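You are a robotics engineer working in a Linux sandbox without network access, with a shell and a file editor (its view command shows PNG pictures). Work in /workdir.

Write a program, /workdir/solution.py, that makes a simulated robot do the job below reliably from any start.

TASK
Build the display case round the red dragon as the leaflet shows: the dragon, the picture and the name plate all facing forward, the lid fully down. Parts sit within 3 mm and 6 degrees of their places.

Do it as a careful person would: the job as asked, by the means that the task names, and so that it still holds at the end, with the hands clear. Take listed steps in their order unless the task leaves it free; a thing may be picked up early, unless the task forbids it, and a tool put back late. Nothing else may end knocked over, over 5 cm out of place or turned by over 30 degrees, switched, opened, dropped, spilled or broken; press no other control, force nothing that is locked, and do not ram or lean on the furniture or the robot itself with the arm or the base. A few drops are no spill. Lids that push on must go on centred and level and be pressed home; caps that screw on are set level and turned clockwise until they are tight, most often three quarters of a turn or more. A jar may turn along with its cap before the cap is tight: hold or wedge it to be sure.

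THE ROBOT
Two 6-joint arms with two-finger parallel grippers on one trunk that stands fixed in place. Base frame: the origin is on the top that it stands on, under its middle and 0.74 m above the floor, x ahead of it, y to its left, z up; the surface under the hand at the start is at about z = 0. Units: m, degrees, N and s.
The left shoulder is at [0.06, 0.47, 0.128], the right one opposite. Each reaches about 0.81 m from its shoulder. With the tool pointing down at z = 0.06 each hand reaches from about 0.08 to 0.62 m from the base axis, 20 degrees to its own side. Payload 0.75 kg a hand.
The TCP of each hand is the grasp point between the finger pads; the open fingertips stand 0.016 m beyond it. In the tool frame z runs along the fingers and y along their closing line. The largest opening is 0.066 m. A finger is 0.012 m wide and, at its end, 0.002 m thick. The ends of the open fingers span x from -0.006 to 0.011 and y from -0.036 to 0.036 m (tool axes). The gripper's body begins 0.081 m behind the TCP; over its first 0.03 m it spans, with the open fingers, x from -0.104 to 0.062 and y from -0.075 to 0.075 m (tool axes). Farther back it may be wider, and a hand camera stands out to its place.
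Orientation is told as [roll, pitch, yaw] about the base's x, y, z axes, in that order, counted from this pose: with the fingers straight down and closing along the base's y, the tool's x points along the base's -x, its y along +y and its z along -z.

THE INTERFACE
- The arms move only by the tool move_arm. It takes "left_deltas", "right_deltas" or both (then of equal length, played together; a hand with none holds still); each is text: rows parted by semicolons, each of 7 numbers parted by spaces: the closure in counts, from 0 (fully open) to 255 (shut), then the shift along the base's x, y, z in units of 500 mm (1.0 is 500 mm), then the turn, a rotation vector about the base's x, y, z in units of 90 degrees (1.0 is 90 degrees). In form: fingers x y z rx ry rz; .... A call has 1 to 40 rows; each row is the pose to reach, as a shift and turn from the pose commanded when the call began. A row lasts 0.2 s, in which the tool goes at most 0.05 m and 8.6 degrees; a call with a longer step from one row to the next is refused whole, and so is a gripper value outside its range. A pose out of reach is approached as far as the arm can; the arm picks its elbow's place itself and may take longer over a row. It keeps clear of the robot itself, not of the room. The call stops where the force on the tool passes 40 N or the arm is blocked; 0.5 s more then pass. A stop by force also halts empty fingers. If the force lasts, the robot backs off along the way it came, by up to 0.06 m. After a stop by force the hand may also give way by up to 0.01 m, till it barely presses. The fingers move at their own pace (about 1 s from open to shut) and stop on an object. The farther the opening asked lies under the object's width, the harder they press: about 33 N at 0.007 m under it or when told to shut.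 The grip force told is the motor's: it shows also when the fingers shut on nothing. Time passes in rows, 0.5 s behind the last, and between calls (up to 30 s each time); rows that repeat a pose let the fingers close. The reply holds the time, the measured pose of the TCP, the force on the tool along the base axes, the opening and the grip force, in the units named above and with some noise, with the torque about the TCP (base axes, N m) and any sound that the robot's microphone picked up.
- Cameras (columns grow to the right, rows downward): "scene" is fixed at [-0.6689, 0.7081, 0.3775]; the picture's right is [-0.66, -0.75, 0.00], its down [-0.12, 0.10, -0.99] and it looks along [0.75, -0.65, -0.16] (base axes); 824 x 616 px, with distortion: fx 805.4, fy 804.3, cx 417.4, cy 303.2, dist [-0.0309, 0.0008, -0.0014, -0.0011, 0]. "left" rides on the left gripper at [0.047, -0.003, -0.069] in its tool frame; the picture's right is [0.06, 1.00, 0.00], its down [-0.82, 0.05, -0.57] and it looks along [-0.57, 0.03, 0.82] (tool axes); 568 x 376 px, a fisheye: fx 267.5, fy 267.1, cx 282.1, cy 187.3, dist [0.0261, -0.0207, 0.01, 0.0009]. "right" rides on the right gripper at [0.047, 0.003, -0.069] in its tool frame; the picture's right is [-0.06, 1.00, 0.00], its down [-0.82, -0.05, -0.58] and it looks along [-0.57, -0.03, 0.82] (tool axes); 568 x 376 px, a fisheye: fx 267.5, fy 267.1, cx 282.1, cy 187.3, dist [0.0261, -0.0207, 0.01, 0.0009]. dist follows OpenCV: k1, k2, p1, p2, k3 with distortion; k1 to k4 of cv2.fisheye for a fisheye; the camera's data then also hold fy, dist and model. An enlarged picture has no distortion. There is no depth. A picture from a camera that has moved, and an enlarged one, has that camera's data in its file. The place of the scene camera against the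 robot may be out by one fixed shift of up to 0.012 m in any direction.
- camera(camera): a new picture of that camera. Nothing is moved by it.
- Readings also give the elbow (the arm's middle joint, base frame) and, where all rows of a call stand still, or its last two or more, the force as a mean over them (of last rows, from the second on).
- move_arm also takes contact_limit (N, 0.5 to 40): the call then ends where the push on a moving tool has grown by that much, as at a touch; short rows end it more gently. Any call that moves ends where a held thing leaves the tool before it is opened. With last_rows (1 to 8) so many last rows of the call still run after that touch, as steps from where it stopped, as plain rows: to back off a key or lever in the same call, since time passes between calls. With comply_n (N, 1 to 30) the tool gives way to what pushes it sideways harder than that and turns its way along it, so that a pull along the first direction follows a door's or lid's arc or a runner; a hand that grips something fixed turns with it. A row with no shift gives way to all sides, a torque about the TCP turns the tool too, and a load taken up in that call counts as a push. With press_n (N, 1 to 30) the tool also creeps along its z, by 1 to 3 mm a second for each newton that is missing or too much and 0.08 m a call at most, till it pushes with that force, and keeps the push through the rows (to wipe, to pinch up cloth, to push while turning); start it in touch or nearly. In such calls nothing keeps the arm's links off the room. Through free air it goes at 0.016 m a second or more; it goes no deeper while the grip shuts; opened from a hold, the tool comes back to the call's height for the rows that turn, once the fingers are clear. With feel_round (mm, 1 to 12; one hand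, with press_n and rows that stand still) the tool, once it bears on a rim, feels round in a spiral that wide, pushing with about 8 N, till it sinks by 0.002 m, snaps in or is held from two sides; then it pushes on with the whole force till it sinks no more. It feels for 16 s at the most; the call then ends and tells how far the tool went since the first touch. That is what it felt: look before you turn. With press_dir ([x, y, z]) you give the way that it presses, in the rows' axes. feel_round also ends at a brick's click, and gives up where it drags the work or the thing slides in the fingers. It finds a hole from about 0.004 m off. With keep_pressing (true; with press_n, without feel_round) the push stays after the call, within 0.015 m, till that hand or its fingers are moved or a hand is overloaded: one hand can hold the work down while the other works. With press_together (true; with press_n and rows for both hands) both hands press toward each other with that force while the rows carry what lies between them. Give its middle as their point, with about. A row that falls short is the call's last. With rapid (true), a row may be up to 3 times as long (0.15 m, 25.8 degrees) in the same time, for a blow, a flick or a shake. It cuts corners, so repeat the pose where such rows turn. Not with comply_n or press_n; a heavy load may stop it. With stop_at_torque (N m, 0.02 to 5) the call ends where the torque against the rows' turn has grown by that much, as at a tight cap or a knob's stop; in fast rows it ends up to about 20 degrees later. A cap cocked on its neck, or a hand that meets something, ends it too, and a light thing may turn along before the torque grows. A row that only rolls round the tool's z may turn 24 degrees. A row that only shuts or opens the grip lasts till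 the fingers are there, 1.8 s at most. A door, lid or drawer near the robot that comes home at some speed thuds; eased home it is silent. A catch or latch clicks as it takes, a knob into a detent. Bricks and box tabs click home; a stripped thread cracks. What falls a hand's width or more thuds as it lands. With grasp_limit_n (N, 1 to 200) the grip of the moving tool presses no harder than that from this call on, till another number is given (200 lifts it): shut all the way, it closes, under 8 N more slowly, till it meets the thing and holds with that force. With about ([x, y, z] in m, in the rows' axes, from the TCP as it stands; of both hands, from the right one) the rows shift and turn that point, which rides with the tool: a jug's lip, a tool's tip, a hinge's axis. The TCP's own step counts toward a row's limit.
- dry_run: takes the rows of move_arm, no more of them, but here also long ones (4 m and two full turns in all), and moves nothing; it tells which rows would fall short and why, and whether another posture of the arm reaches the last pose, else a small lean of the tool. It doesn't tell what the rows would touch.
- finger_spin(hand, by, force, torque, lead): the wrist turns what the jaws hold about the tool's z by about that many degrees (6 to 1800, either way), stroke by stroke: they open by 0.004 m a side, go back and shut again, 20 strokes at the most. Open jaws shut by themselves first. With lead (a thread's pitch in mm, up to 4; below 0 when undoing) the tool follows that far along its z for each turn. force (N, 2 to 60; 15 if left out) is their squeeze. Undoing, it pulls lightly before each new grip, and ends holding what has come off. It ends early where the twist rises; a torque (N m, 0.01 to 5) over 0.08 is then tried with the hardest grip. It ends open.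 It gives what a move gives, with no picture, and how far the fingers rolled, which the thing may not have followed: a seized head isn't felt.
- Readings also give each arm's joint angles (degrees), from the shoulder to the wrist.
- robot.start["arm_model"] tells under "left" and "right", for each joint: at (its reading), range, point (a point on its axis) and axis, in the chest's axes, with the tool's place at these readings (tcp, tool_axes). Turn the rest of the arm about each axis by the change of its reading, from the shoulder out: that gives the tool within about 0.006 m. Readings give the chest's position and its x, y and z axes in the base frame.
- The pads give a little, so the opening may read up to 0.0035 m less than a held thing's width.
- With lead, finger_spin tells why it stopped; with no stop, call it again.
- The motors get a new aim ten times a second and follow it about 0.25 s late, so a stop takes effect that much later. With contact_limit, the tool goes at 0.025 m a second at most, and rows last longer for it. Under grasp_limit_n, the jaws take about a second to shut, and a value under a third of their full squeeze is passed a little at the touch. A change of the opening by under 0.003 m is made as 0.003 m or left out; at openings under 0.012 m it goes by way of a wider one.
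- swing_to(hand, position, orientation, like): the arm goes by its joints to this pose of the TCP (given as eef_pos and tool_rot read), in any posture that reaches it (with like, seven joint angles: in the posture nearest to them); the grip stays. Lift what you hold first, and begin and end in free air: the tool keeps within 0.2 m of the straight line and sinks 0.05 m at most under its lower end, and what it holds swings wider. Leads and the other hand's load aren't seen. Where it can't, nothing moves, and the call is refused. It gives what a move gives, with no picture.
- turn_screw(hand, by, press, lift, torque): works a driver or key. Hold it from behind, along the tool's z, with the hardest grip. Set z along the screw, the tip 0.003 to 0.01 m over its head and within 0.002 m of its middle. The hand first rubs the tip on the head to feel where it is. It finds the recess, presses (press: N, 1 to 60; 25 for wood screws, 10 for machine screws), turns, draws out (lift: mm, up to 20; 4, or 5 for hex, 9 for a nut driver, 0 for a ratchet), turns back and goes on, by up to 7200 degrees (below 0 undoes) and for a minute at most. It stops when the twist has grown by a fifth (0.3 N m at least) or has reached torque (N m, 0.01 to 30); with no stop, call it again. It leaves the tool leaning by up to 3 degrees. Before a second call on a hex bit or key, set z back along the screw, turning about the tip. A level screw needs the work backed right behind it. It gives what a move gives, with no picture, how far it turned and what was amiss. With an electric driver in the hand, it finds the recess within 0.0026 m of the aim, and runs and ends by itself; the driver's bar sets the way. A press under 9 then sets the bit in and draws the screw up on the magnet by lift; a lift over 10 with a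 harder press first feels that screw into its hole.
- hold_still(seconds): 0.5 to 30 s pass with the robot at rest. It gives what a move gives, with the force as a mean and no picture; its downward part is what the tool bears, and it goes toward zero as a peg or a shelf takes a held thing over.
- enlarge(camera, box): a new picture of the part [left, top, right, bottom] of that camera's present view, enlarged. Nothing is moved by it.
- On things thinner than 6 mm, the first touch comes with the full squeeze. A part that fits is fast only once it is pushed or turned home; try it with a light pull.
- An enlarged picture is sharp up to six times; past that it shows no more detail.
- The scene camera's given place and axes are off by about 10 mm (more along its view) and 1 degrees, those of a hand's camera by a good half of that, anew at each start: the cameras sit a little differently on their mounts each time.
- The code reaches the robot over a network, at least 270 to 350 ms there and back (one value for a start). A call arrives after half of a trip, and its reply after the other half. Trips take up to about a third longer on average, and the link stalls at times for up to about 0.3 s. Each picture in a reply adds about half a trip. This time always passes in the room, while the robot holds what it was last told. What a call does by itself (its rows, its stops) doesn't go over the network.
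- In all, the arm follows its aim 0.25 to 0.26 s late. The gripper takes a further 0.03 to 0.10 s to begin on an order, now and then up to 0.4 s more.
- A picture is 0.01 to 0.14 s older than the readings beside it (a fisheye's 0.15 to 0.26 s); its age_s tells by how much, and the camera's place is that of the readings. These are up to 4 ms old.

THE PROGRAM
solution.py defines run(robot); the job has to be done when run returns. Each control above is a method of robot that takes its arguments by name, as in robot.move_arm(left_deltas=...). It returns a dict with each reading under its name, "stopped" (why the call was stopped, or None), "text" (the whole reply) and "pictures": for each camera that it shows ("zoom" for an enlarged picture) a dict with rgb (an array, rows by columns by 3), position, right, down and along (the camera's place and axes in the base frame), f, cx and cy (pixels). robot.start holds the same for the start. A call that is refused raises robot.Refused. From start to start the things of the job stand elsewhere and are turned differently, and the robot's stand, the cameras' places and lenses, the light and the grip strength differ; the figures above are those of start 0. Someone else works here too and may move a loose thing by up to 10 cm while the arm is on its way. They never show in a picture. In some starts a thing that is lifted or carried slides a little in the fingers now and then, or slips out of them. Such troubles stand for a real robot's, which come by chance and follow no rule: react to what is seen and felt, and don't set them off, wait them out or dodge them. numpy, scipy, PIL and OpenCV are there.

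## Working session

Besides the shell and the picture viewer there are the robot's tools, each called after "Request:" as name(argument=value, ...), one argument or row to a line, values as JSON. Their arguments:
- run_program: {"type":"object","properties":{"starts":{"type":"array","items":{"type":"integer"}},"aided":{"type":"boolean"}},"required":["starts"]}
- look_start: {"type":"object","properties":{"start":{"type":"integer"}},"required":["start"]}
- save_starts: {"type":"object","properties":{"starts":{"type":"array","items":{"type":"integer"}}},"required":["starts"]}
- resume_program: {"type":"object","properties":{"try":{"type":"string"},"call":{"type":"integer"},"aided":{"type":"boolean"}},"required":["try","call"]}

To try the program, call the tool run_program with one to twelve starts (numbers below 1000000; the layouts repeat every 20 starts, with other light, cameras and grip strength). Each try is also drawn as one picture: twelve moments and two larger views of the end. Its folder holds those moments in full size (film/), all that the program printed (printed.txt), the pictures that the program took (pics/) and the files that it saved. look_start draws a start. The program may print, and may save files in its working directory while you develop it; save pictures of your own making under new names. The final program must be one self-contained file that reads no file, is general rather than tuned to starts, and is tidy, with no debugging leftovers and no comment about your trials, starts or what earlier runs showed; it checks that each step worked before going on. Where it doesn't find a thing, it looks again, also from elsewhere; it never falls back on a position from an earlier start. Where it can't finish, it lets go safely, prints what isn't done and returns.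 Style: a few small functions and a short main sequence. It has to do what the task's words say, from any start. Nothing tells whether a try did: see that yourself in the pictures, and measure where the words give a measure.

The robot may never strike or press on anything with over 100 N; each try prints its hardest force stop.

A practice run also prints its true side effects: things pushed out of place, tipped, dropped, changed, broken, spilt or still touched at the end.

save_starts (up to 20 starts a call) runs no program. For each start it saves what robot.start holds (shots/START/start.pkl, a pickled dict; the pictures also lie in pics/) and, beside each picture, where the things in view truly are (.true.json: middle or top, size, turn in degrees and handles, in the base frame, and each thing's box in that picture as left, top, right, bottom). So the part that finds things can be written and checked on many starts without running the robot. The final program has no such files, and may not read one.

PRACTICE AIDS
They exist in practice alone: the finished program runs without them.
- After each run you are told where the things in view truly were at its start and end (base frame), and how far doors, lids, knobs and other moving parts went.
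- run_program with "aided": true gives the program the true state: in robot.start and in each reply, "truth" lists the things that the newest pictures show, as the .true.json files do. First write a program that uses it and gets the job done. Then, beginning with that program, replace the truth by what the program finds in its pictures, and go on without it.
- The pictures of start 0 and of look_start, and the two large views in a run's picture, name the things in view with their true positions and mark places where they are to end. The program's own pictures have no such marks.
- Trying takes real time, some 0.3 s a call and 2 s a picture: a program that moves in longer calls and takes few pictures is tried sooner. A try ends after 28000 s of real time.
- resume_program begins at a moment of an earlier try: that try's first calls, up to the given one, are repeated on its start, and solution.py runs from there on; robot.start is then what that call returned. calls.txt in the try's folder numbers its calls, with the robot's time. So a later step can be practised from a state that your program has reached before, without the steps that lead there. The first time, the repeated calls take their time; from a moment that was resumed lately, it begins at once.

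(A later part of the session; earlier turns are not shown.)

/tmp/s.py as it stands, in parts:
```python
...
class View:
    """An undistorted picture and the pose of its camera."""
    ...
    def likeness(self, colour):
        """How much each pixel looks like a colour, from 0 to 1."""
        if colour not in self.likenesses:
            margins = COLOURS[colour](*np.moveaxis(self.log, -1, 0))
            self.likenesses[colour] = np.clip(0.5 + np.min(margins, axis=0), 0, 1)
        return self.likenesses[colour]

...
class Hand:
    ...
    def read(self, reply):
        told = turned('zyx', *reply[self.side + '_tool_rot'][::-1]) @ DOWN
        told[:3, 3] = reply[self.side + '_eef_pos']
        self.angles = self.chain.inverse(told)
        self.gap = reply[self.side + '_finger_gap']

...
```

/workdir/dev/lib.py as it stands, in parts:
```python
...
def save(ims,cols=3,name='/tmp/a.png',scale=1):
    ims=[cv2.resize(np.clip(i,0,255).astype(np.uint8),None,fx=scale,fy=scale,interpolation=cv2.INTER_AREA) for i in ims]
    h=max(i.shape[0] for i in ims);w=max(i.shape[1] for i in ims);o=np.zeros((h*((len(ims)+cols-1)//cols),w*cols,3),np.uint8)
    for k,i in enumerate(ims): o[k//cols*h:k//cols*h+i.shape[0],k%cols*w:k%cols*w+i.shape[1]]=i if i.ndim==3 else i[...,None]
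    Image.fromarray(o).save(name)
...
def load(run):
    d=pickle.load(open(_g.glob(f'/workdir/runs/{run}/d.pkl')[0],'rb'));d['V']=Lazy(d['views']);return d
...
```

Request:
run_program(
  starts=[410,411,412,413,414,415,416,417,418,419],
)

```text
start 410: the program ran to its end; ended at 788 s after 475 calls; force stops 0; side effects: none; picture: runs/063_start410/film.png
truly, at the start (base frame, m): dragon figurine middle [0.233, -0.068, 0.049], turned -117.0 degrees; name plate middle [0.423, -0.232, 0.02], turned 170.0 degrees; backdrop panel middle [0.429, 0.23, 0.058], turned -90.0 degrees; acrylic pane middle [0.369, 0.23, 0.058], turned -90.0 degrees; acrylic pane middle [0.309, 0.23, 0.058], turned -90.0 degrees; acrylic pane middle [0.249, 0.23, 0.058], turned -90.0 degrees; case lid middle [0.403, -0.123, 0.025], turned -13.0 degrees; case plinth middle [0.336, 0.045, 0.073], turned -90.0 degrees; work board middle [0.34, 0.045, 0.016], turned -90.0 degrees; display case leaflet middle [0.6, 0.045, 0.133], turned -90.0 degrees
truly, at the end (base frame, m): dragon figurine middle [0.352, 0.044, 0.075], turned -89.0 degrees; name plate middle [0.274, 0.045, 0.043], turned -90.0 degrees; backdrop panel middle [0.4, 0.045, 0.088], turned -90.0 degrees; acrylic pane middle [0.351, 0.095, 0.088], turned -180.0 degrees; acrylic pane middle [0.301, 0.045, 0.088], turned 90.0 degrees; acrylic pane middle [0.35, -0.005, 0.088], turned 0.0 degrees; case lid middle [0.35, 0.045, 0.147], turned 90.0 degrees
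The display case is built.

start 411: the program ran to its end; ended at 959 s after 565 calls; force stops 0; side effects: none; picture: runs/063_start411/film.png
truly, at the start (base frame, m): dragon figurine middle [0.116, -0.228, 0.049], turned -46.0 degrees; name plate middle [0.081, -0.013, 0.008], turned -117.0 degrees; backdrop panel middle [0.329, 0.18, 0.058], turned -90.0 degrees; acrylic pane middle [0.269, 0.18, 0.058], turned -90.0 degrees; acrylic pane middle [0.209, 0.18, 0.058], turned -90.0 degrees; acrylic pane middle [0.149, 0.18, 0.058], turned -90.0 degrees; case lid middle [0.295, -0.19, 0.025], turned -90.0 degrees; display case leaflet middle [0.503, -0.071, 0.133], turned -89.0 degrees; case plinth middle [0.236, -0.005, 0.073], turned -90.0 degrees; work board middle [0.24, -0.005, 0.016], turned -90.0 degrees
truly, at the end (base frame, m): dragon figurine middle [0.251, -0.005, 0.075], turned -90.0 degrees; name plate middle [0.174, -0.004, 0.043], turned -90.0 degrees; backdrop panel middle [0.3, -0.004, 0.088], turned -90.0 degrees; acrylic pane middle [0.25, 0.046, 0.088], turned 0.0 degrees; acrylic pane middle [0.2, -0.004, 0.088], turned 90.0 degrees; acrylic pane middle [0.25, -0.054, 0.088], turned 180.0 degrees; case lid middle [0.25, -0.004, 0.147], turned 180.0 degrees
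Trying again: the lid is no longer where it was.
The display case is built.

start 412: the program ran to its end; ended at 738 s after 460 calls; force stops 0; side effects: none; picture: runs/063_start412/film.png
truly, at the start (base frame, m): dragon figurine middle [0.154, -0.16, 0.049], turned 48.0 degrees; name plate middle [0.242, -0.152, 0.02], turned -56.0 degrees; backdrop panel middle [0.379, 0.23, 0.058], turned -90.0 degrees; acrylic pane middle [0.319, 0.23, 0.058], turned -90.0 degrees; acrylic pane middle [0.259, 0.23, 0.058], turned -90.0 degrees; acrylic pane middle [0.199, 0.23, 0.058], turned -90.0 degrees; case lid middle [0.342, -0.18, 0.025], turned 97.0 degrees; case plinth middle [0.286, 0.045, 0.073], turned -90.0 degrees; work board middle [0.29, 0.045, 0.016], turned -90.0 degrees; display case leaflet middle [0.554, 0.092, 0.133], turned -90.0 degrees
truly, at the end (base frame, m): dragon figurine middle [0.3, 0.044, 0.075], turned -90.0 degrees; name plate middle [0.224, 0.045, 0.043], turned -90.0 degrees; backdrop panel middle [0.35, 0.046, 0.088], turned -90.0 degrees; acrylic pane middle [0.3, 0.096, 0.088], turned -180.0 degrees; acrylic pane middle [0.25, 0.046, 0.088], turned 90.0 degrees; acrylic pane middle [0.3, -0.005, 0.088], turned 0.0 degrees; case lid middle [0.3, 0.046, 0.147], turned 0.0 degrees
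The display case is built.

start 413: the program ran to its end; ended at 757 s after 457 calls; force stops 0; side effects: none; picture: runs/063_start413/film.png
truly, at the start (base frame, m): dragon figurine middle [0.119, -0.12, 0.049], turned 177.0 degrees; name plate middle [0.319, -0.27, 0.02], turned -156.0 degrees; backdrop panel middle [0.329, 0.18, 0.058], turned -90.0 degrees; acrylic pane middle [0.269, 0.18, 0.058], turned -90.0 degrees; acrylic pane middle [0.209, 0.18, 0.058], turned -90.0 degrees; acrylic pane middle [0.149, 0.18, 0.058], turned -90.0 degrees; case lid middle [0.311, -0.155, 0.025], turned -179.0 degrees; case plinth middle [0.236, -0.005, 0.073], turned -90.0 degrees; display case leaflet middle [0.501, 0.038, 0.133], turned -91.0 degrees; work board middle [0.24, -0.005, 0.016], turned -90.0 degrees
truly, at the end (base frame, m): dragon figurine middle [0.251, -0.006, 0.075], turned -90.0 degrees; name plate middle [0.174, -0.005, 0.043], turned -90.0 degrees; backdrop panel middle [0.3, -0.006, 0.088], turned -90.0 degrees; acrylic pane middle [0.25, 0.044, 0.088], turned 0.0 degrees; acrylic pane middle [0.2, -0.006, 0.088], turned -90.0 degrees; acrylic pane middle [0.25, -0.055, 0.088], turned -180.0 degrees; case lid middle [0.25, -0.005, 0.147], turned 90.0 degrees
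The display case is built.

start 414: the program ran to its end; ended at 719 s after 468 calls; force stops 0; side effects: none; picture: runs/063_start414/film.png
truly, at the start (base frame, m): dragon figurine middle [0.327, -0.284, 0.049], turned -107.0 degrees; name plate middle [0.134, -0.223, 0.02], turned -150.0 degrees; backdrop panel middle [0.329, 0.18, 0.058], turned -90.0 degrees; acrylic pane middle [0.269, 0.18, 0.058], turned -90.0 degrees; acrylic pane middle [0.209, 0.18, 0.058], turned -90.0 degrees; acrylic pane middle [0.149, 0.18, 0.058], turned -90.0 degrees; case lid middle [0.271, -0.165, 0.025], turned 88.0 degrees; display case leaflet middle [0.505, 0.043, 0.133], turned -89.0 degrees; case plinth middle [0.236, -0.005, 0.073], turned -90.0 degrees; work board middle [0.24, -0.005, 0.016], turned -90.0 degrees
truly, at the end (base frame, m): dragon figurine middle [0.252, -0.007, 0.075], turned -90.0 degrees; name plate middle [0.174, -0.005, 0.043], turned -90.0 degrees; backdrop panel middle [0.301, -0.006, 0.088], turned -90.0 degrees; acrylic pane middle [0.251, 0.044, 0.088], turned 0.0 degrees; acrylic pane middle [0.201, -0.006, 0.088], turned -90.0 degrees; acrylic pane middle [0.25, -0.056, 0.088], turned 180.0 degrees; case lid middle [0.25, -0.005, 0.147], turned -90.0 degrees
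The display case is built.

start 415: the program ran to its end; ended at 720 s after 468 calls; force stops 0; side effects: none; picture: runs/063_start415/film.png
truly, at the start (base frame, m): dragon figurine middle [0.167, 0.057, 0.049], turned -84.0 degrees; name plate middle [0.16, -0.097, 0.02], turned 178.0 degrees; backdrop panel middle [0.379, 0.28, 0.058], turned -90.0 degrees; acrylic pane middle [0.319, 0.28, 0.058], turned -90.0 degrees; acrylic pane middle [0.259, 0.28, 0.058], turned -90.0 degrees; acrylic pane middle [0.199, 0.28, 0.058], turned -90.0 degrees; case lid middle [0.33, -0.07, 0.025], turned -82.0 degrees; case plinth middle [0.286, 0.095, 0.073], turned -90.0 degrees; work board middle [0.29, 0.095, 0.016], turned -90.0 degrees; display case leaflet middle [0.552, 0.069, 0.133], turned -91.0 degrees
truly, at the end (base frame, m): dragon figurine middle [0.301, 0.094, 0.075], turned -90.0 degrees; name plate middle [0.224, 0.095, 0.043], turned -90.0 degrees; backdrop panel middle [0.349, 0.096, 0.088], turned -90.0 degrees; acrylic pane middle [0.3, 0.145, 0.088], turned 0.0 degrees; acrylic pane middle [0.249, 0.096, 0.088], turned -90.0 degrees; acrylic pane middle [0.299, 0.045, 0.088], turned 0.0 degrees; case lid middle [0.3, 0.095, 0.147], turned 180.0 degrees; case plinth middle [0.286, 0.095, 0.073], turned -90.0 degrees; work board middle [0.29, 0.095, 0.016], turned -90.0 degrees
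The display case is built.

start 416: the program ran to its end; ended at 865 s after 537 calls; force stops 0; side effects: none; picture: runs/063_start416/film.png
truly, at the start (base frame, m): dragon figurine middle [0.169, -0.182, 0.049], turned 173.0 degrees; name plate middle [0.141, -0.092, 0.018], turned 158.0 degrees; backdrop panel middle [0.379, 0.23, 0.058], turned -90.0 degrees; acrylic pane middle [0.319, 0.23, 0.058], turned -90.0 degrees; acrylic pane middle [0.259, 0.23, 0.058], turned -90.0 degrees; acrylic pane middle [0.199, 0.23, 0.058], turned -90.0 degrees; case lid middle [0.35, -0.168, 0.025], turned -80.0 degrees; case plinth middle [0.286, 0.045, 0.073], turned -90.0 degrees; work board middle [0.29, 0.045, 0.016], turned -90.0 degrees; display case leaflet middle [0.553, -0.006, 0.133], turned -90.0 degrees
truly, at the end (base frame, m): dragon figurine middle [0.3, 0.044, 0.075], turned -90.0 degrees; name plate middle [0.224, 0.045, 0.043], turned -90.0 degrees; backdrop panel middle [0.351, 0.044, 0.088], turned -90.0 degrees; acrylic pane middle [0.301, 0.094, 0.088], turned 180.0 degrees; acrylic pane middle [0.251, 0.044, 0.088], turned 90.0 degrees; acrylic pane middle [0.301, -0.006, 0.088], turned 180.0 degrees; case lid middle [0.301, 0.045, 0.147], turned 180.0 degrees
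The display case is built.

start 417: the program ran to its end; ended at 714 s after 459 calls; force stops 0; side effects: none; picture: runs/063_start417/film.png
truly, at the start (base frame, m): dragon figurine middle [0.103, -0.027, 0.049], turned -83.0 degrees; name plate middle [0.114, 0.115, 0.02], turned -143.0 degrees; backdrop panel middle [0.329, 0.23, 0.058], turned -90.0 degrees; acrylic pane middle [0.269, 0.23, 0.058], turned -90.0 degrees; acrylic pane middle [0.209, 0.23, 0.058], turned -90.0 degrees; acrylic pane middle [0.149, 0.23, 0.058], turned -90.0 degrees; case lid middle [0.264, -0.099, 0.025], turned 0.0 degrees; display case leaflet middle [0.499, 0.062, 0.133], turned -88.0 degrees; case plinth middle [0.236, 0.045, 0.073], turned -90.0 degrees; work board middle [0.24, 0.045, 0.016], turned -90.0 degrees
truly, at the end (base frame, m): dragon figurine middle [0.251, 0.043, 0.075], turned -91.0 degrees; name plate middle [0.174, 0.045, 0.043], turned -90.0 degrees; backdrop panel middle [0.299, 0.044, 0.088], turned -90.0 degrees; acrylic pane middle [0.25, 0.094, 0.088], turned 0.0 degrees; acrylic pane middle [0.2, 0.044, 0.088], turned 90.0 degrees; acrylic pane middle [0.25, -0.006, 0.088], turned 0.0 degrees; case lid middle [0.25, 0.045, 0.147], turned 90.0 degrees
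The display case is built.

start 418: the program ran to its end; ended at 725 s after 490 calls; force stops 0; side effects: none; picture: runs/063_start418/film.png
truly, at the start (base frame, m): dragon figurine middle [0.145, -0.146, 0.049], turned 178.0 degrees; name plate middle [0.116, -0.076, 0.02], turned -38.0 degrees; backdrop panel middle [0.329, 0.18, 0.058], turned -90.0 degrees; acrylic pane middle [0.269, 0.18, 0.058], turned -90.0 degrees; acrylic pane middle [0.209, 0.18, 0.058], turned -90.0 degrees; acrylic pane middle [0.149, 0.18, 0.058], turned -90.0 degrees; case lid middle [0.315, -0.211, 0.025], turned 77.0 degrees; display case leaflet middle [0.5, -0.005, 0.133], turned -90.0 degrees; case plinth middle [0.236, -0.005, 0.073], turned -90.0 degrees; work board middle [0.24, -0.005, 0.016], turned -90.0 degrees
truly, at the end (base frame, m): dragon figurine middle [0.251, -0.005, 0.075], turned -91.0 degrees; name plate middle [0.174, -0.005, 0.043], turned -90.0 degrees; backdrop panel middle [0.301, -0.005, 0.088], turned -90.0 degrees; acrylic pane middle [0.251, 0.045, 0.088], turned 0.0 degrees; acrylic pane middle [0.201, -0.005, 0.088], turned -90.0 degrees; acrylic pane middle [0.25, -0.055, 0.088], turned 180.0 degrees; case lid middle [0.25, -0.005, 0.147], turned -90.0 degrees
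The display case is built.

start 419: the program ran to its end; ended at 819 s after 502 calls; force stops 0; side effects: none; picture: runs/063_start419/film.png
truly, at the start (base frame, m): dragon figurine middle [0.27, -0.266, 0.045], turned 81.0 degrees; name plate middle [0.166, -0.166, 0.02], turned -122.0 degrees; backdrop panel middle [0.379, 0.23, 0.058], turned -90.0 degrees; acrylic pane middle [0.319, 0.23, 0.058], turned -90.0 degrees; acrylic pane middle [0.259, 0.23, 0.058], turned -90.0 degrees; acrylic pane middle [0.199, 0.23, 0.058], turned -90.0 degrees; case lid middle [0.366, -0.111, 0.025], turned -178.0 degrees; case plinth middle [0.286, 0.045, 0.073], turned -90.0 degrees; work board middle [0.29, 0.045, 0.016], turned -90.0 degrees; display case leaflet middle [0.55, 0.045, 0.133], turned -90.0 degrees
truly, at the end (base frame, m): dragon figurine middle [0.3, 0.043, 0.075], turned -90.0 degrees; name plate middle [0.224, 0.045, 0.043], turned -90.0 degrees; backdrop panel middle [0.35, 0.045, 0.088], turned -90.0 degrees; acrylic pane middle [0.3, 0.095, 0.088], turned 0.0 degrees; acrylic pane middle [0.25, 0.045, 0.088], turned 90.0 degrees; acrylic pane middle [0.3, -0.005, 0.088], turned 0.0 degrees; case lid middle [0.3, 0.046, 0.147], turned 90.0 degrees
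The display case is built.
```

View /workdir/runs/063_start415/film.png

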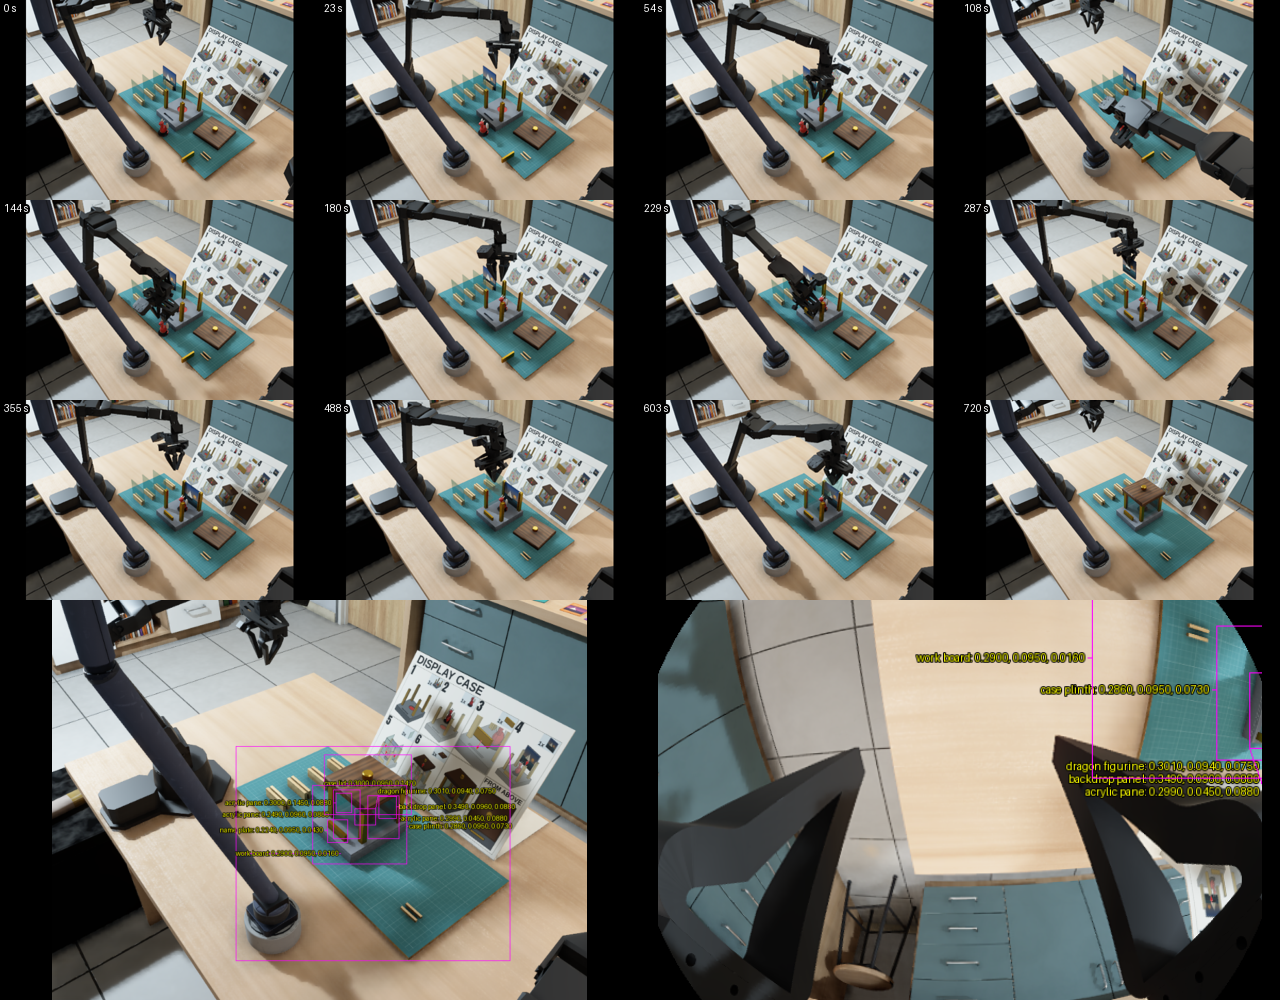

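Request:
run_program(
  starts=[500,501,502,503,504,505,506,507,508,509],
)

```text
start 500: the program ran to its end; ended at 698 s after 453 calls; force stops 0; side effects: none; picture: runs/064_start500/film.png
truly, at the start (base frame, m): dragon figurine middle [0.143, -0.123, 0.049], turned -80.0 degrees; name plate middle [0.194, -0.317, 0.016], turned -109.0 degrees; backdrop panel middle [0.329, 0.18, 0.058], turned -90.0 degrees; acrylic pane middle [0.269, 0.18, 0.058], turned -90.0 degrees; acrylic pane middle [0.209, 0.18, 0.058], turned -90.0 degrees; acrylic pane middle [0.149, 0.18, 0.058], turned -90.0 degrees; case lid middle [0.295, -0.19, 0.025], turned -90.0 degrees; case plinth middle [0.236, -0.005, 0.073], turned -90.0 degrees; display case leaflet middle [0.5, -0.005, 0.133], turned -90.0 degrees; work board middle [0.24, -0.005, 0.016], turned -90.0 degrees
truly, at the end (base frame, m): dragon figurine middle [0.251, -0.006, 0.075], turned -90.0 degrees; name plate middle [0.174, -0.004, 0.043], turned -90.0 degrees; backdrop panel middle [0.3, -0.004, 0.088], turned -90.0 degrees; acrylic pane middle [0.25, 0.046, 0.088], turned 0.0 degrees; acrylic pane middle [0.2, -0.005, 0.088], turned 90.0 degrees; acrylic pane middle [0.25, -0.055, 0.088], turned -180.0 degrees; case lid middle [0.25, -0.004, 0.147], turned 90.0 degrees
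The display case is built.

start 501: the program ran to its end; ended at 1096 s after 606 calls; force stops 0; side effects: none; picture: runs/064_start501/film.png
truly, at the start (base frame, m): dragon figurine middle [0.202, -0.053, 0.049], turned -61.0 degrees; name plate middle [0.127, 0.058, 0.008], turned 63.0 degrees; backdrop panel middle [0.379, 0.28, 0.058], turned -90.0 degrees; acrylic pane middle [0.319, 0.28, 0.058], turned -90.0 degrees; acrylic pane middle [0.259, 0.28, 0.058], turned -90.0 degrees; acrylic pane middle [0.199, 0.28, 0.058], turned -90.0 degrees; case lid middle [0.345, -0.09, 0.025], turned -90.0 degrees; case plinth middle [0.286, 0.095, 0.073], turned -90.0 degrees; work board middle [0.29, 0.095, 0.016], turned -90.0 degrees; display case leaflet middle [0.557, 0.113, 0.133], turned -91.0 degrees
truly, at the end (base frame, m): dragon figurine middle [0.301, 0.094, 0.075], turned -90.0 degrees; name plate middle [0.224, 0.095, 0.043], turned -90.0 degrees; backdrop panel middle [0.35, 0.095, 0.088], turned -90.0 degrees; acrylic pane middle [0.301, 0.145, 0.088], turned 0.0 degrees; acrylic pane middle [0.25, 0.095, 0.088], turned -90.0 degrees; acrylic pane middle [0.301, 0.045, 0.088], turned -180.0 degrees; case lid middle [0.3, 0.095, 0.147], turned 0.0 degrees; case plinth middle [0.286, 0.095, 0.073], turned -90.0 degrees; work board middle [0.29, 0.095, 0.016], turned -90.0 degrees
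Trying again: the right arm was stopped: stopped in row 1 (right hand): the held thing left the tool; the commanded pose is now the measured one.
Trying again: the right arm was stopped: stopped in row 7 (right hand): the held thing left the tool; the commanded pose is now the measured one.
The display case is built.

start 502: the program ran to its end; ended at 787 s after 466 calls; force stops 0; side effects: none; picture: runs/064_start502/film.png
truly, at the start (base frame, m): dragon figurine middle [0.081, -0.193, 0.045], turned 50.0 degrees; name plate middle [0.181, -0.238, 0.02], turned -5.0 degrees; backdrop panel middle [0.329, 0.13, 0.058], turned -90.0 degrees; acrylic pane middle [0.269, 0.13, 0.058], turned -90.0 degrees; acrylic pane middle [0.209, 0.13, 0.058], turned -90.0 degrees; acrylic pane middle [0.149, 0.13, 0.058], turned -90.0 degrees; case lid middle [0.295, -0.24, 0.025], turned -90.0 degrees; case plinth middle [0.236, -0.055, 0.073], turned -90.0 degrees; work board middle [0.24, -0.055, 0.016], turned -90.0 degrees; display case leaflet middle [0.504, -0.041, 0.133], turned -89.0 degrees
truly, at the end (base frame, m): dragon figurine middle [0.251, -0.057, 0.075], turned -90.0 degrees; name plate middle [0.174, -0.056, 0.043], turned -90.0 degrees; backdrop panel middle [0.301, -0.055, 0.088], turned -90.0 degrees; acrylic pane middle [0.25, -0.005, 0.088], turned 0.0 degrees; acrylic pane middle [0.201, -0.056, 0.088], turned -90.0 degrees; acrylic pane middle [0.251, -0.105, 0.088], turned -180.0 degrees; case lid middle [0.25, -0.056, 0.147], turned -180.0 degrees
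The display case is built.

start 503: the program ran to its end; ended at 688 s after 442 calls; force stops 0; side effects: none; picture: runs/064_start503/film.png
truly, at the start (base frame, m): dragon figurine middle [0.203, -0.027, 0.049], turned 2.0 degrees; name plate middle [0.254, -0.161, 0.02], turned -117.0 degrees; backdrop panel middle [0.429, 0.18, 0.058], turned -90.0 degrees; acrylic pane middle [0.369, 0.18, 0.058], turned -90.0 degrees; acrylic pane middle [0.309, 0.18, 0.058], turned -90.0 degrees; acrylic pane middle [0.249, 0.18, 0.058], turned -90.0 degrees; case lid middle [0.395, -0.19, 0.025], turned -90.0 degrees; case plinth middle [0.336, -0.005, 0.073], turned -90.0 degrees; work board middle [0.34, -0.005, 0.016], turned -90.0 degrees; display case leaflet middle [0.6, -0.005, 0.133], turned -90.0 degrees
truly, at the end (base frame, m): dragon figurine middle [0.35, -0.005, 0.075], turned -90.0 degrees; name plate middle [0.274, -0.004, 0.043], turned -90.0 degrees; backdrop panel middle [0.4, -0.005, 0.088], turned -90.0 degrees; acrylic pane middle [0.349, 0.046, 0.088], turned -180.0 degrees; acrylic pane middle [0.3, -0.005, 0.088], turned -90.0 degrees; acrylic pane middle [0.35, -0.055, 0.088], turned -180.0 degrees; case lid middle [0.35, -0.004, 0.147], turned -180.0 degrees
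The display case is built.

start 504: the program ran to its end; ended at 810 s after 481 calls; force stops 0; side effects: none; picture: runs/064_start504/film.png
truly, at the start (base frame, m): dragon figurine middle [0.208, -0.172, 0.049], turned 117.0 degrees; name plate middle [0.258, -0.205, 0.02], turned -81.0 degrees; backdrop panel middle [0.429, 0.13, 0.058], turned -90.0 degrees; acrylic pane middle [0.369, 0.13, 0.058], turned -90.0 degrees; acrylic pane middle [0.309, 0.13, 0.058], turned -90.0 degrees; acrylic pane middle [0.249, 0.13, 0.058], turned -90.0 degrees; case lid middle [0.381, -0.267, 0.025], turned -171.0 degrees; case plinth middle [0.336, -0.055, 0.073], turned -90.0 degrees; work board middle [0.34, -0.055, 0.016], turned -90.0 degrees; display case leaflet middle [0.6, -0.058, 0.133], turned -90.0 degrees
truly, at the end (base frame, m): dragon figurine middle [0.351, -0.055, 0.075], turned -90.0 degrees; name plate middle [0.274, -0.054, 0.043], turned -90.0 degrees; backdrop panel middle [0.4, -0.055, 0.088], turned -90.0 degrees; acrylic pane middle [0.35, -0.005, 0.088], turned 0.0 degrees; acrylic pane middle [0.3, -0.055, 0.088], turned -90.0 degrees; acrylic pane middle [0.35, -0.104, 0.088], turned -180.0 degrees; case lid middle [0.35, -0.055, 0.147], turned 90.0 degrees
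The display case is built.

start 505: the program ran to its end; ended at 748 s after 447 calls; force stops 0; side effects: none; picture: runs/064_start505/film.png
truly, at the start (base frame, m): dragon figurine middle [0.29, -0.32, 0.014], turned 174.0 degrees; name plate middle [0.206, -0.162, 0.02], turned -90.0 degrees; backdrop panel middle [0.379, 0.23, 0.058], turned -90.0 degrees; acrylic pane middle [0.319, 0.23, 0.058], turned -90.0 degrees; acrylic pane middle [0.259, 0.23, 0.058], turned -90.0 degrees; acrylic pane middle [0.199, 0.23, 0.058], turned -90.0 degrees; case lid middle [0.345, -0.14, 0.025], turned -90.0 degrees; case plinth middle [0.286, 0.045, 0.073], turned -90.0 degrees; work board middle [0.29, 0.045, 0.016], turned -90.0 degrees; display case leaflet middle [0.55, 0.045, 0.133], turned -90.0 degrees
truly, at the end (base frame, m): dragon figurine middle [0.302, 0.044, 0.075], turned -91.0 degrees; name plate middle [0.224, 0.045, 0.043], turned -90.0 degrees; backdrop panel middle [0.35, 0.045, 0.088], turned -90.0 degrees; acrylic pane middle [0.3, 0.095, 0.088], turned 180.0 degrees; acrylic pane middle [0.25, 0.045, 0.088], turned 90.0 degrees; acrylic pane middle [0.3, -0.005, 0.088], turned 180.0 degrees; case lid middle [0.3, 0.045, 0.147], turned 180.0 degrees
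The display case is built.

start 506: the program ran to its end; ended at 850 s after 560 calls; force stops 0; side effects: none; picture: runs/064_start506/film.png
truly, at the start (base frame, m): dragon figurine middle [0.077, -0.108, 0.044], turned -108.0 degrees; name plate middle [0.133, -0.176, 0.02], turned -66.0 degrees; backdrop panel middle [0.329, 0.23, 0.058], turned -90.0 degrees; acrylic pane middle [0.269, 0.23, 0.058], turned -90.0 degrees; acrylic pane middle [0.209, 0.23, 0.058], turned -90.0 degrees; acrylic pane middle [0.149, 0.23, 0.058], turned -90.0 degrees; case lid middle [0.259, -0.153, 0.025], turned -99.0 degrees; display case leaflet middle [0.505, 0.026, 0.133], turned -90.0 degrees; case plinth middle [0.236, 0.045, 0.073], turned -90.0 degrees; work board middle [0.24, 0.045, 0.016], turned -90.0 degrees
truly, at the end (base frame, m): dragon figurine middle [0.251, 0.044, 0.075], turned -92.0 degrees; name plate middle [0.175, 0.045, 0.043], turned -90.0 degrees; backdrop panel middle [0.301, 0.044, 0.088], turned -90.0 degrees; acrylic pane middle [0.251, 0.095, 0.088], turned 180.0 degrees; acrylic pane middle [0.201, 0.045, 0.088], turned -90.0 degrees; acrylic pane middle [0.25, -0.006, 0.088], turned 0.0 degrees; case lid middle [0.25, 0.045, 0.147], turned 180.0 degrees
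The display case is built.

start 507: the program ran to its end; ended at 1029 s after 599 calls; force stops 0; side effects: none; picture: runs/064_start507/film.png
truly, at the start (base frame, m): dragon figurine middle [0.167, -0.288, 0.049], turned -11.0 degrees; name plate middle [0.218, -0.201, 0.02], turned -174.0 degrees; backdrop panel middle [0.379, 0.08, 0.058], turned -90.0 degrees; acrylic pane middle [0.319, 0.08, 0.058], turned -90.0 degrees; acrylic pane middle [0.259, 0.08, 0.058], turned -90.0 degrees; acrylic pane middle [0.199, 0.08, 0.058], turned -90.0 degrees; case lid middle [0.366, -0.327, 0.025], turned -168.0 degrees; case plinth middle [0.286, -0.105, 0.073], turned -90.0 degrees; work board middle [0.29, -0.105, 0.016], turned -90.0 degrees; display case leaflet middle [0.556, -0.115, 0.133], turned -91.0 degrees
truly, at the end (base frame, m): dragon figurine middle [0.301, -0.106, 0.075], turned -90.0 degrees; name plate middle [0.224, -0.104, 0.043], turned -90.0 degrees; backdrop panel middle [0.35, -0.104, 0.088], turned -90.0 degrees; acrylic pane middle [0.3, -0.055, 0.088], turned -180.0 degrees; acrylic pane middle [0.25, -0.104, 0.088], turned -90.0 degrees; acrylic pane middle [0.3, -0.155, 0.088], turned 180.0 degrees; case lid middle [0.3, -0.104, 0.147], turned 90.0 degrees; case plinth middle [0.286, -0.105, 0.073], turned -90.0 degrees; work board middle [0.29, -0.105, 0.016], turned -90.0 degrees
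Trying again: move_arm was refused: row 2 steps farther than a row can; nothing moved.
Trying again: move_arm was refused: row 2 steps farther than a row can; nothing moved.
The display case is built.

start 508: the program ran to its end; ended at 771 s after 470 calls; force stops 0; side effects: none; picture: runs/064_start508/film.png
truly, at the start (base frame, m): dragon figurine middle [0.207, 0.026, 0.049], turned 119.0 degrees; name plate middle [0.201, -0.093, 0.02], turned 144.0 degrees; backdrop panel middle [0.429, 0.18, 0.058], turned -90.0 degrees; acrylic pane middle [0.369, 0.18, 0.058], turned -90.0 degrees; acrylic pane middle [0.309, 0.18, 0.058], turned -90.0 degrees; acrylic pane middle [0.249, 0.18, 0.058], turned -90.0 degrees; case lid middle [0.411, -0.184, 0.025], turned -77.0 degrees; case plinth middle [0.336, -0.005, 0.073], turned -90.0 degrees; work board middle [0.34, -0.005, 0.016], turned -90.0 degrees; display case leaflet middle [0.6, -0.005, 0.133], turned -90.0 degrees
truly, at the end (base frame, m): dragon figurine middle [0.351, -0.006, 0.075], turned -91.0 degrees; name plate middle [0.274, -0.005, 0.043], turned -90.0 degrees; backdrop panel middle [0.4, -0.005, 0.088], turned -90.0 degrees; acrylic pane middle [0.35, 0.045, 0.088], turned 0.0 degrees; acrylic pane middle [0.3, -0.005, 0.088], turned -90.0 degrees; acrylic pane middle [0.35, -0.055, 0.088], turned -180.0 degrees; case lid middle [0.35, -0.005, 0.147], turned 90.0 degrees
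The display case is built.

start 509: the program ran to its end; ended at 160 s after 72 calls; force stops 0; side effects: none; picture: runs/064_start509/film.png
truly, at the start (base frame, m): dragon figurine middle [0.12, -0.228, 0.049], turned 39.0 degrees; name plate middle [0.29, -0.315, 0.008], turned -155.0 degrees; backdrop panel middle [0.329, 0.18, 0.058], turned -90.0 degrees; acrylic pane middle [0.269, 0.18, 0.058], turned -90.0 degrees; acrylic pane middle [0.209, 0.18, 0.058], turned -90.0 degrees; acrylic pane middle [0.149, 0.18, 0.058], turned -90.0 degrees; case lid middle [0.278, -0.172, 0.025], turned 71.0 degrees; display case leaflet middle [0.495, 0.005, 0.133], turned -89.0 degrees; case plinth middle [0.236, -0.005, 0.073], turned -90.0 degrees; work board middle [0.24, -0.005, 0.016], turned -90.0 degrees
truly, at the end (base frame, m): dragon figurine middle [0.12, -0.228, 0.049], turned 39.0 degrees; name plate middle [0.29, -0.315, 0.008], turned -155.0 degrees; backdrop panel middle [0.329, 0.18, 0.058], turned -90.0 degrees; acrylic pane middle [0.269, 0.18, 0.058], turned -90.0 degrees; acrylic pane middle [0.209, 0.18, 0.058], turned -90.0 degrees; acrylic pane middle [0.149, 0.18, 0.058], turned -90.0 degrees; case lid middle [0.278, -0.172, 0.025], turned 71.0 degrees
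Stopped: the name plate was not found. Not in place: dragon, name plate, backdrop, left pane, front pane, right pane, lid.
```

```bash
cd /workdir; cat dev/seq.py dev/pp.py; ls runs/064_start509/pics | grep png | tr '\n' ' '; cat runs/064_start509/calls.txt | awk '{printf "%s:%s:%s ",$1,$2,substr($4,1,1)}'
```

```text
import sys,json,glob,os,numpy as np
run=sys.argv[1];a,b=int(sys.argv[2]),int(sys.argv[3])
calls=[l.split() for l in open(f'/workdir/runs/{run}/calls.txt')]
pics=sorted(glob.glob(f'/workdir/runs/{run}/pics/*_zoom.json'),key=lambda f:int(os.path.basename(f).split('_')[0]))
k=0;t0=0;o=''
for c in calls:
    n=int(c[0]);t=float(c[1])
    if c[3]=='enlarge':
        j=json.load(open(pics[k]))
        if a<=n<=b: print(o,'|',n,t,os.path.basename(pics[k])[:-10],(np.array(j['position'])*1000).round(),np.round(j['along'],2));o=''
        k+=1
    elif a<=n<=b: o+=f' {t-t0:.1f}'
    t0=t
print(o,k,len(pics))
import sys,cv2,numpy as np
run,cols,sc=sys.argv[1],int(sys.argv[2]),float(sys.argv[3]);ims=[]
for n in sys.argv[4:]:
    im=cv2.imread(f'/workdir/runs/{run}/pics/{int(n):03d}_zoom.png');h,w=im.shape[:2];s=sc*568/max(h,w)
    im=cv2.resize(im,None,fx=s,fy=s,interpolation=cv2.INTER_AREA);S=int(sc*568)+1;c=np.zeros((S,S,3),np.uint8);c[:im.shape[0],:im.shape[1]]=im
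    cv2.putText(c,n,(4,18),0,.6,(0,255,255),2);ims.append(c)
while len(ims)%cols: ims.append(0*ims[0])
cv2.imwrite('/tmp/a.png',np.vstack([np.hstack(ims[i:i+cols]) for i in range(0,len(ims),cols)]))
000_left.png 000_right.png 000_scene.png 001_zoom.png 002_zoom.png 004_zoom.png 005_zoom.png 006_zoom.png 007_zoom.png 009_zoom.png 011_zoom.png 012_zoom.png 013_zoom.png 017_zoom.png 020_zoom.png 022_zoom.png 026_zoom.png 028_zoom.png 030_zoom.png 033_zoom.png 036_zoom.png 037_zoom.png 039_zoom.png 042_zoom.png 045_zoom.png 046_zoom.png 049_zoom.png 051_zoom.png 054_zoom.png 055_zoom.png 058_zoom.png 060_zoom.png 063_zoom.png 064_zoom.png 066_zoom.png 069_zoom.png 074_zoom.png 075_zoom.png 077_zoom.png 078_zoom.png 082_zoom.png 085_zoom.png 089_zoom.png 090_zoom.png 1:0.2:e 2:0.8:e 3:2.5:m 4:2.9:e 5:3.5:e 6:4.0:e 7:5.9:e 8:6.5:e 9:8.0:m 10:8.4:e 11:8.9:e 12:9.5:e 13:15.6:m 14:18.1:m 15:18.5:e 16:22.1:m 17:22.5:e 18:26.4:m 19:26.8:e 20:35.3:m 21:40.1:m 22:40.6:e 23:41.9:e 24:45.0:m 25:45.4:e 26:49.7:m 27:50.1:e 28:56.2:m 29:56.7:e 30:57.4:e 31:59.9:m 32:60.3:e 33:64.0:m 34:64.4:e 35:70.7:m 36:71.1:e 37:71.9:e 38:75.8:m 39:76.2:e 40:79.7:m 41:80.1:e 42:85.2:m 43:85.5:e 44:86.2:e 45:90.3:m 46:90.7:e 47:94.1:m 48:94.5:e 49:101.2:m 50:101.5:e 51:102.3:e 52:105.9:m 53:106.3:e 54:109.8:m 55:110.2:e 56:115.7:m 57:121.9:m 58:122.3:e 59:123.0:e 60:127.0:m 61:127.4:e 62:128.1:e 63:135.6:m 64:141.5:m 65:141.9:e 66:145.7:m 67:146.0:e 68:151.9:m 69:155.2:m 70:155.6:e 71:156.2:e 72:159.6:m 
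```

```bash
cd /workdir && python dev/seq.py 064_start509 19 72; python dev/pp.py 064_start509 6 0.42 26 28 30 33 36 37 39 42 45 46 49 51 54 55 58 60 63 64 66 69 74 75 77 78
```

```text
 | 19 26.8 022 [136.  31. 272.] [ 0.71 -0.49 -0.51]
 8.5 4.8 | 22 40.6 026 [ 162. -200.  315.] [ 0.45  0.35 -0.82]
 | 23 41.9 028 [ 162. -200.  315.] [ 0.45  0.35 -0.82]
 3.1 | 25 45.4 030 [  46. -253.  221.] [ 0.39  0.66 -0.64]
 4.3 | 27 50.1 033 [ 178. -270.  224.] [ 0.3   0.39 -0.87]
 6.1 | 29 56.7 036 [ 162. -201.  294.] [ 0.45  0.36 -0.82]
 | 30 57.4 037 [ 162. -201.  294.] [ 0.45  0.36 -0.82]
 2.5 | 32 60.3 039 [ 202. -166.  198.] [ 0.59  0.49 -0.64]
 3.7 | 34 64.4 042 [ 315. -228.  200.] [ 0.39  0.45 -0.8 ]
 6.3 | 36 71.1 045 [102.  -2. 296.] [ 0.45  0.36 -0.82]
 | 37 71.9 046 [102.  -2. 296.] [ 0.45  0.36 -0.82]
 3.9 | 39 76.2 049 [ 214. -150.  196.] [ 0.72  0.25 -0.65]
 3.5 | 41 80.1 051 [ 296. -238.  202.] [ 0.52  0.29 -0.8 ]
 5.1 | 43 85.5 054 [ 255. -327.  295.] [ 0.58 -0.01 -0.82]
 | 44 86.2 055 [ 255. -327.  295.] [ 0.58 -0.01 -0.82]
 4.1 | 46 90.7 058 [ 202. -156.  198.] [ 0.73  0.35 -0.59]
 3.4 | 48 94.5 060 [ 312. -232.  201.] [ 0.4   0.45 -0.8 ]
 6.7 | 50 101.5 063 [  51. -304.  292.] [ 0.3   0.49 -0.81]
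 | 51 102.3 064 [  51. -304.  292.] [ 0.3   0.49 -0.81]
 3.6 | 53 106.3 066 [ 207. -284.  197.] [ 0.72  0.26 -0.65]
 3.5 | 55 110.2 069 [ 290. -232.  201.] [ 0.52  0.29 -0.8 ]
 5.5 6.2 | 58 122.3 074 [ 84. 172. 294.] [ 0.33 -0.53 -0.78]
 | 59 123.0 075 [ 84. 172. 294.] [ 0.33 -0.53 -0.78]
 4.0 | 61 127.4 077 [234. -16. 301.] [ 0.56  0.18 -0.81]
 | 62 128.1 078 [234. -16. 301.] [ 0.56  0.18 -0.81]
 7.5 5.9 | 65 141.9 082 [ 198. -174.  195.] [ 0.6   0.48 -0.64]
 3.8 | 67 146.0 085 [ 313. -229.  201.] [ 0.4   0.45 -0.8 ]
 5.9 3.3 | 70 155.6 089 [240. 297. 293.] [ 0.59 -0.19 -0.79]
 | 71 156.2 090 [240. 297. 293.] [ 0.59 -0.19 -0.79]
 3.4 41 41
```

View /tmp/a.png

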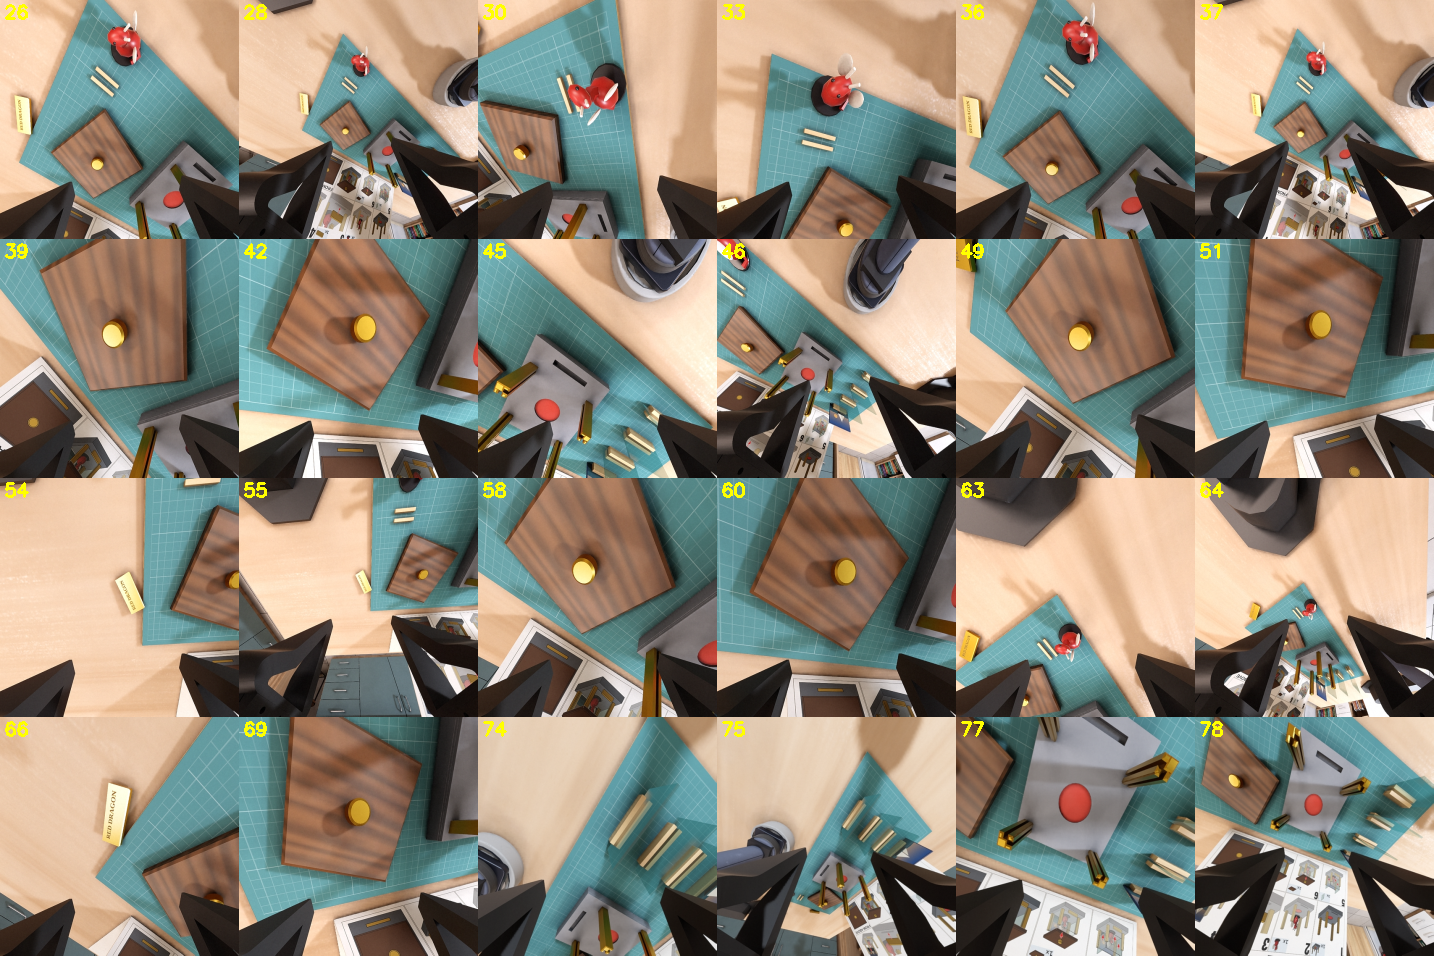

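```bash
cd /workdir && cat > /tmp/t4.py <<'E'
exec(open('/workdir/dev/lib.py').read())
import json
def pic(n,run='064_start509'):
    j=json.load(open(f'/workdir/runs/{run}/pics/{n:03d}_zoom.json'));j['rgb']=np.array(Image.open(f'/workdir/runs/{run}/pics/{n:03d}_zoom.png').convert('RGB'));return View(j,np.eye(4))
def at(n,x,y,w):
    v=pic(n);x,y=int(x%239/.42),int(y%239/.42);c=np.median(v.rgb[y-2:y+3,x-2:x+3].reshape(-1,3),0);r,g,b=np.log(c+6);print(n,w,c,'r-g %.2f g-b %.2f'%(r-g,g-b),'brass %.2f'%(g-b-.8*max(r-g,0)))
at(37,1257,104,'plate');at(55,363,582,'plate');at(54,133,590,'plate');at(66,122,812,'plate');at(64,1254,611,'plate');at(36,975,117,'plate')
at(54,60,560,'table');at(33,900,40,'table');at(45,690,350,'table');at(42,350,470,'leaflet');at(33,819,134,'rack');at(74,630,808,'rack');at(45,640,436,'rack');at(51,1225,465,'table');at(49,1020,455,'table')
ims=[]
for n in (37,55,66,46):
    v=pic(n);ims+=[v.rgb,v.likeness('brass')*255]
save(ims,4,scale=.6)
E
python /tmp/t4.py
```

```text
37 plate [255. 255. 183.] r-g 0.00 g-b 0.32 brass 0.32
55 plate [255. 254. 183.] r-g 0.00 g-b 0.32 brass 0.32
54 plate [255. 242. 163.] r-g 0.05 g-b 0.38 brass 0.34
66 plate [255. 249. 215.] r-g 0.02 g-b 0.14 brass 0.12
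64 plate [246. 190.  59.] r-g 0.25 g-b 1.10 brass 0.90
36 plate [255. 235. 175.] r-g 0.08 g-b 0.29 brass 0.22
54 table [245. 209. 177.] r-g 0.15 g-b 0.16 brass 0.04
33 table [193. 150. 114.] r-g 0.24 g-b 0.26 brass 0.07
45 table [255. 239. 215.] r-g 0.06 g-b 0.10 brass 0.05
42 leaflet [105.  71.  55.] r-g 0.37 g-b 0.23 brass -0.06
33 rack [251. 220. 177.] r-g 0.13 g-b 0.21 brass 0.11
74 rack [82. 83. 70.] r-g -0.01 g-b 0.16 brass 0.16
45 rack [158. 139. 107.] r-g 0.12 g-b 0.25 brass 0.15
51 table [61. 61. 62.] r-g 0.00 g-b -0.01 brass -0.01
49 table [50. 50. 52.] r-g 0.00 g-b -0.04 brass -0.04
```

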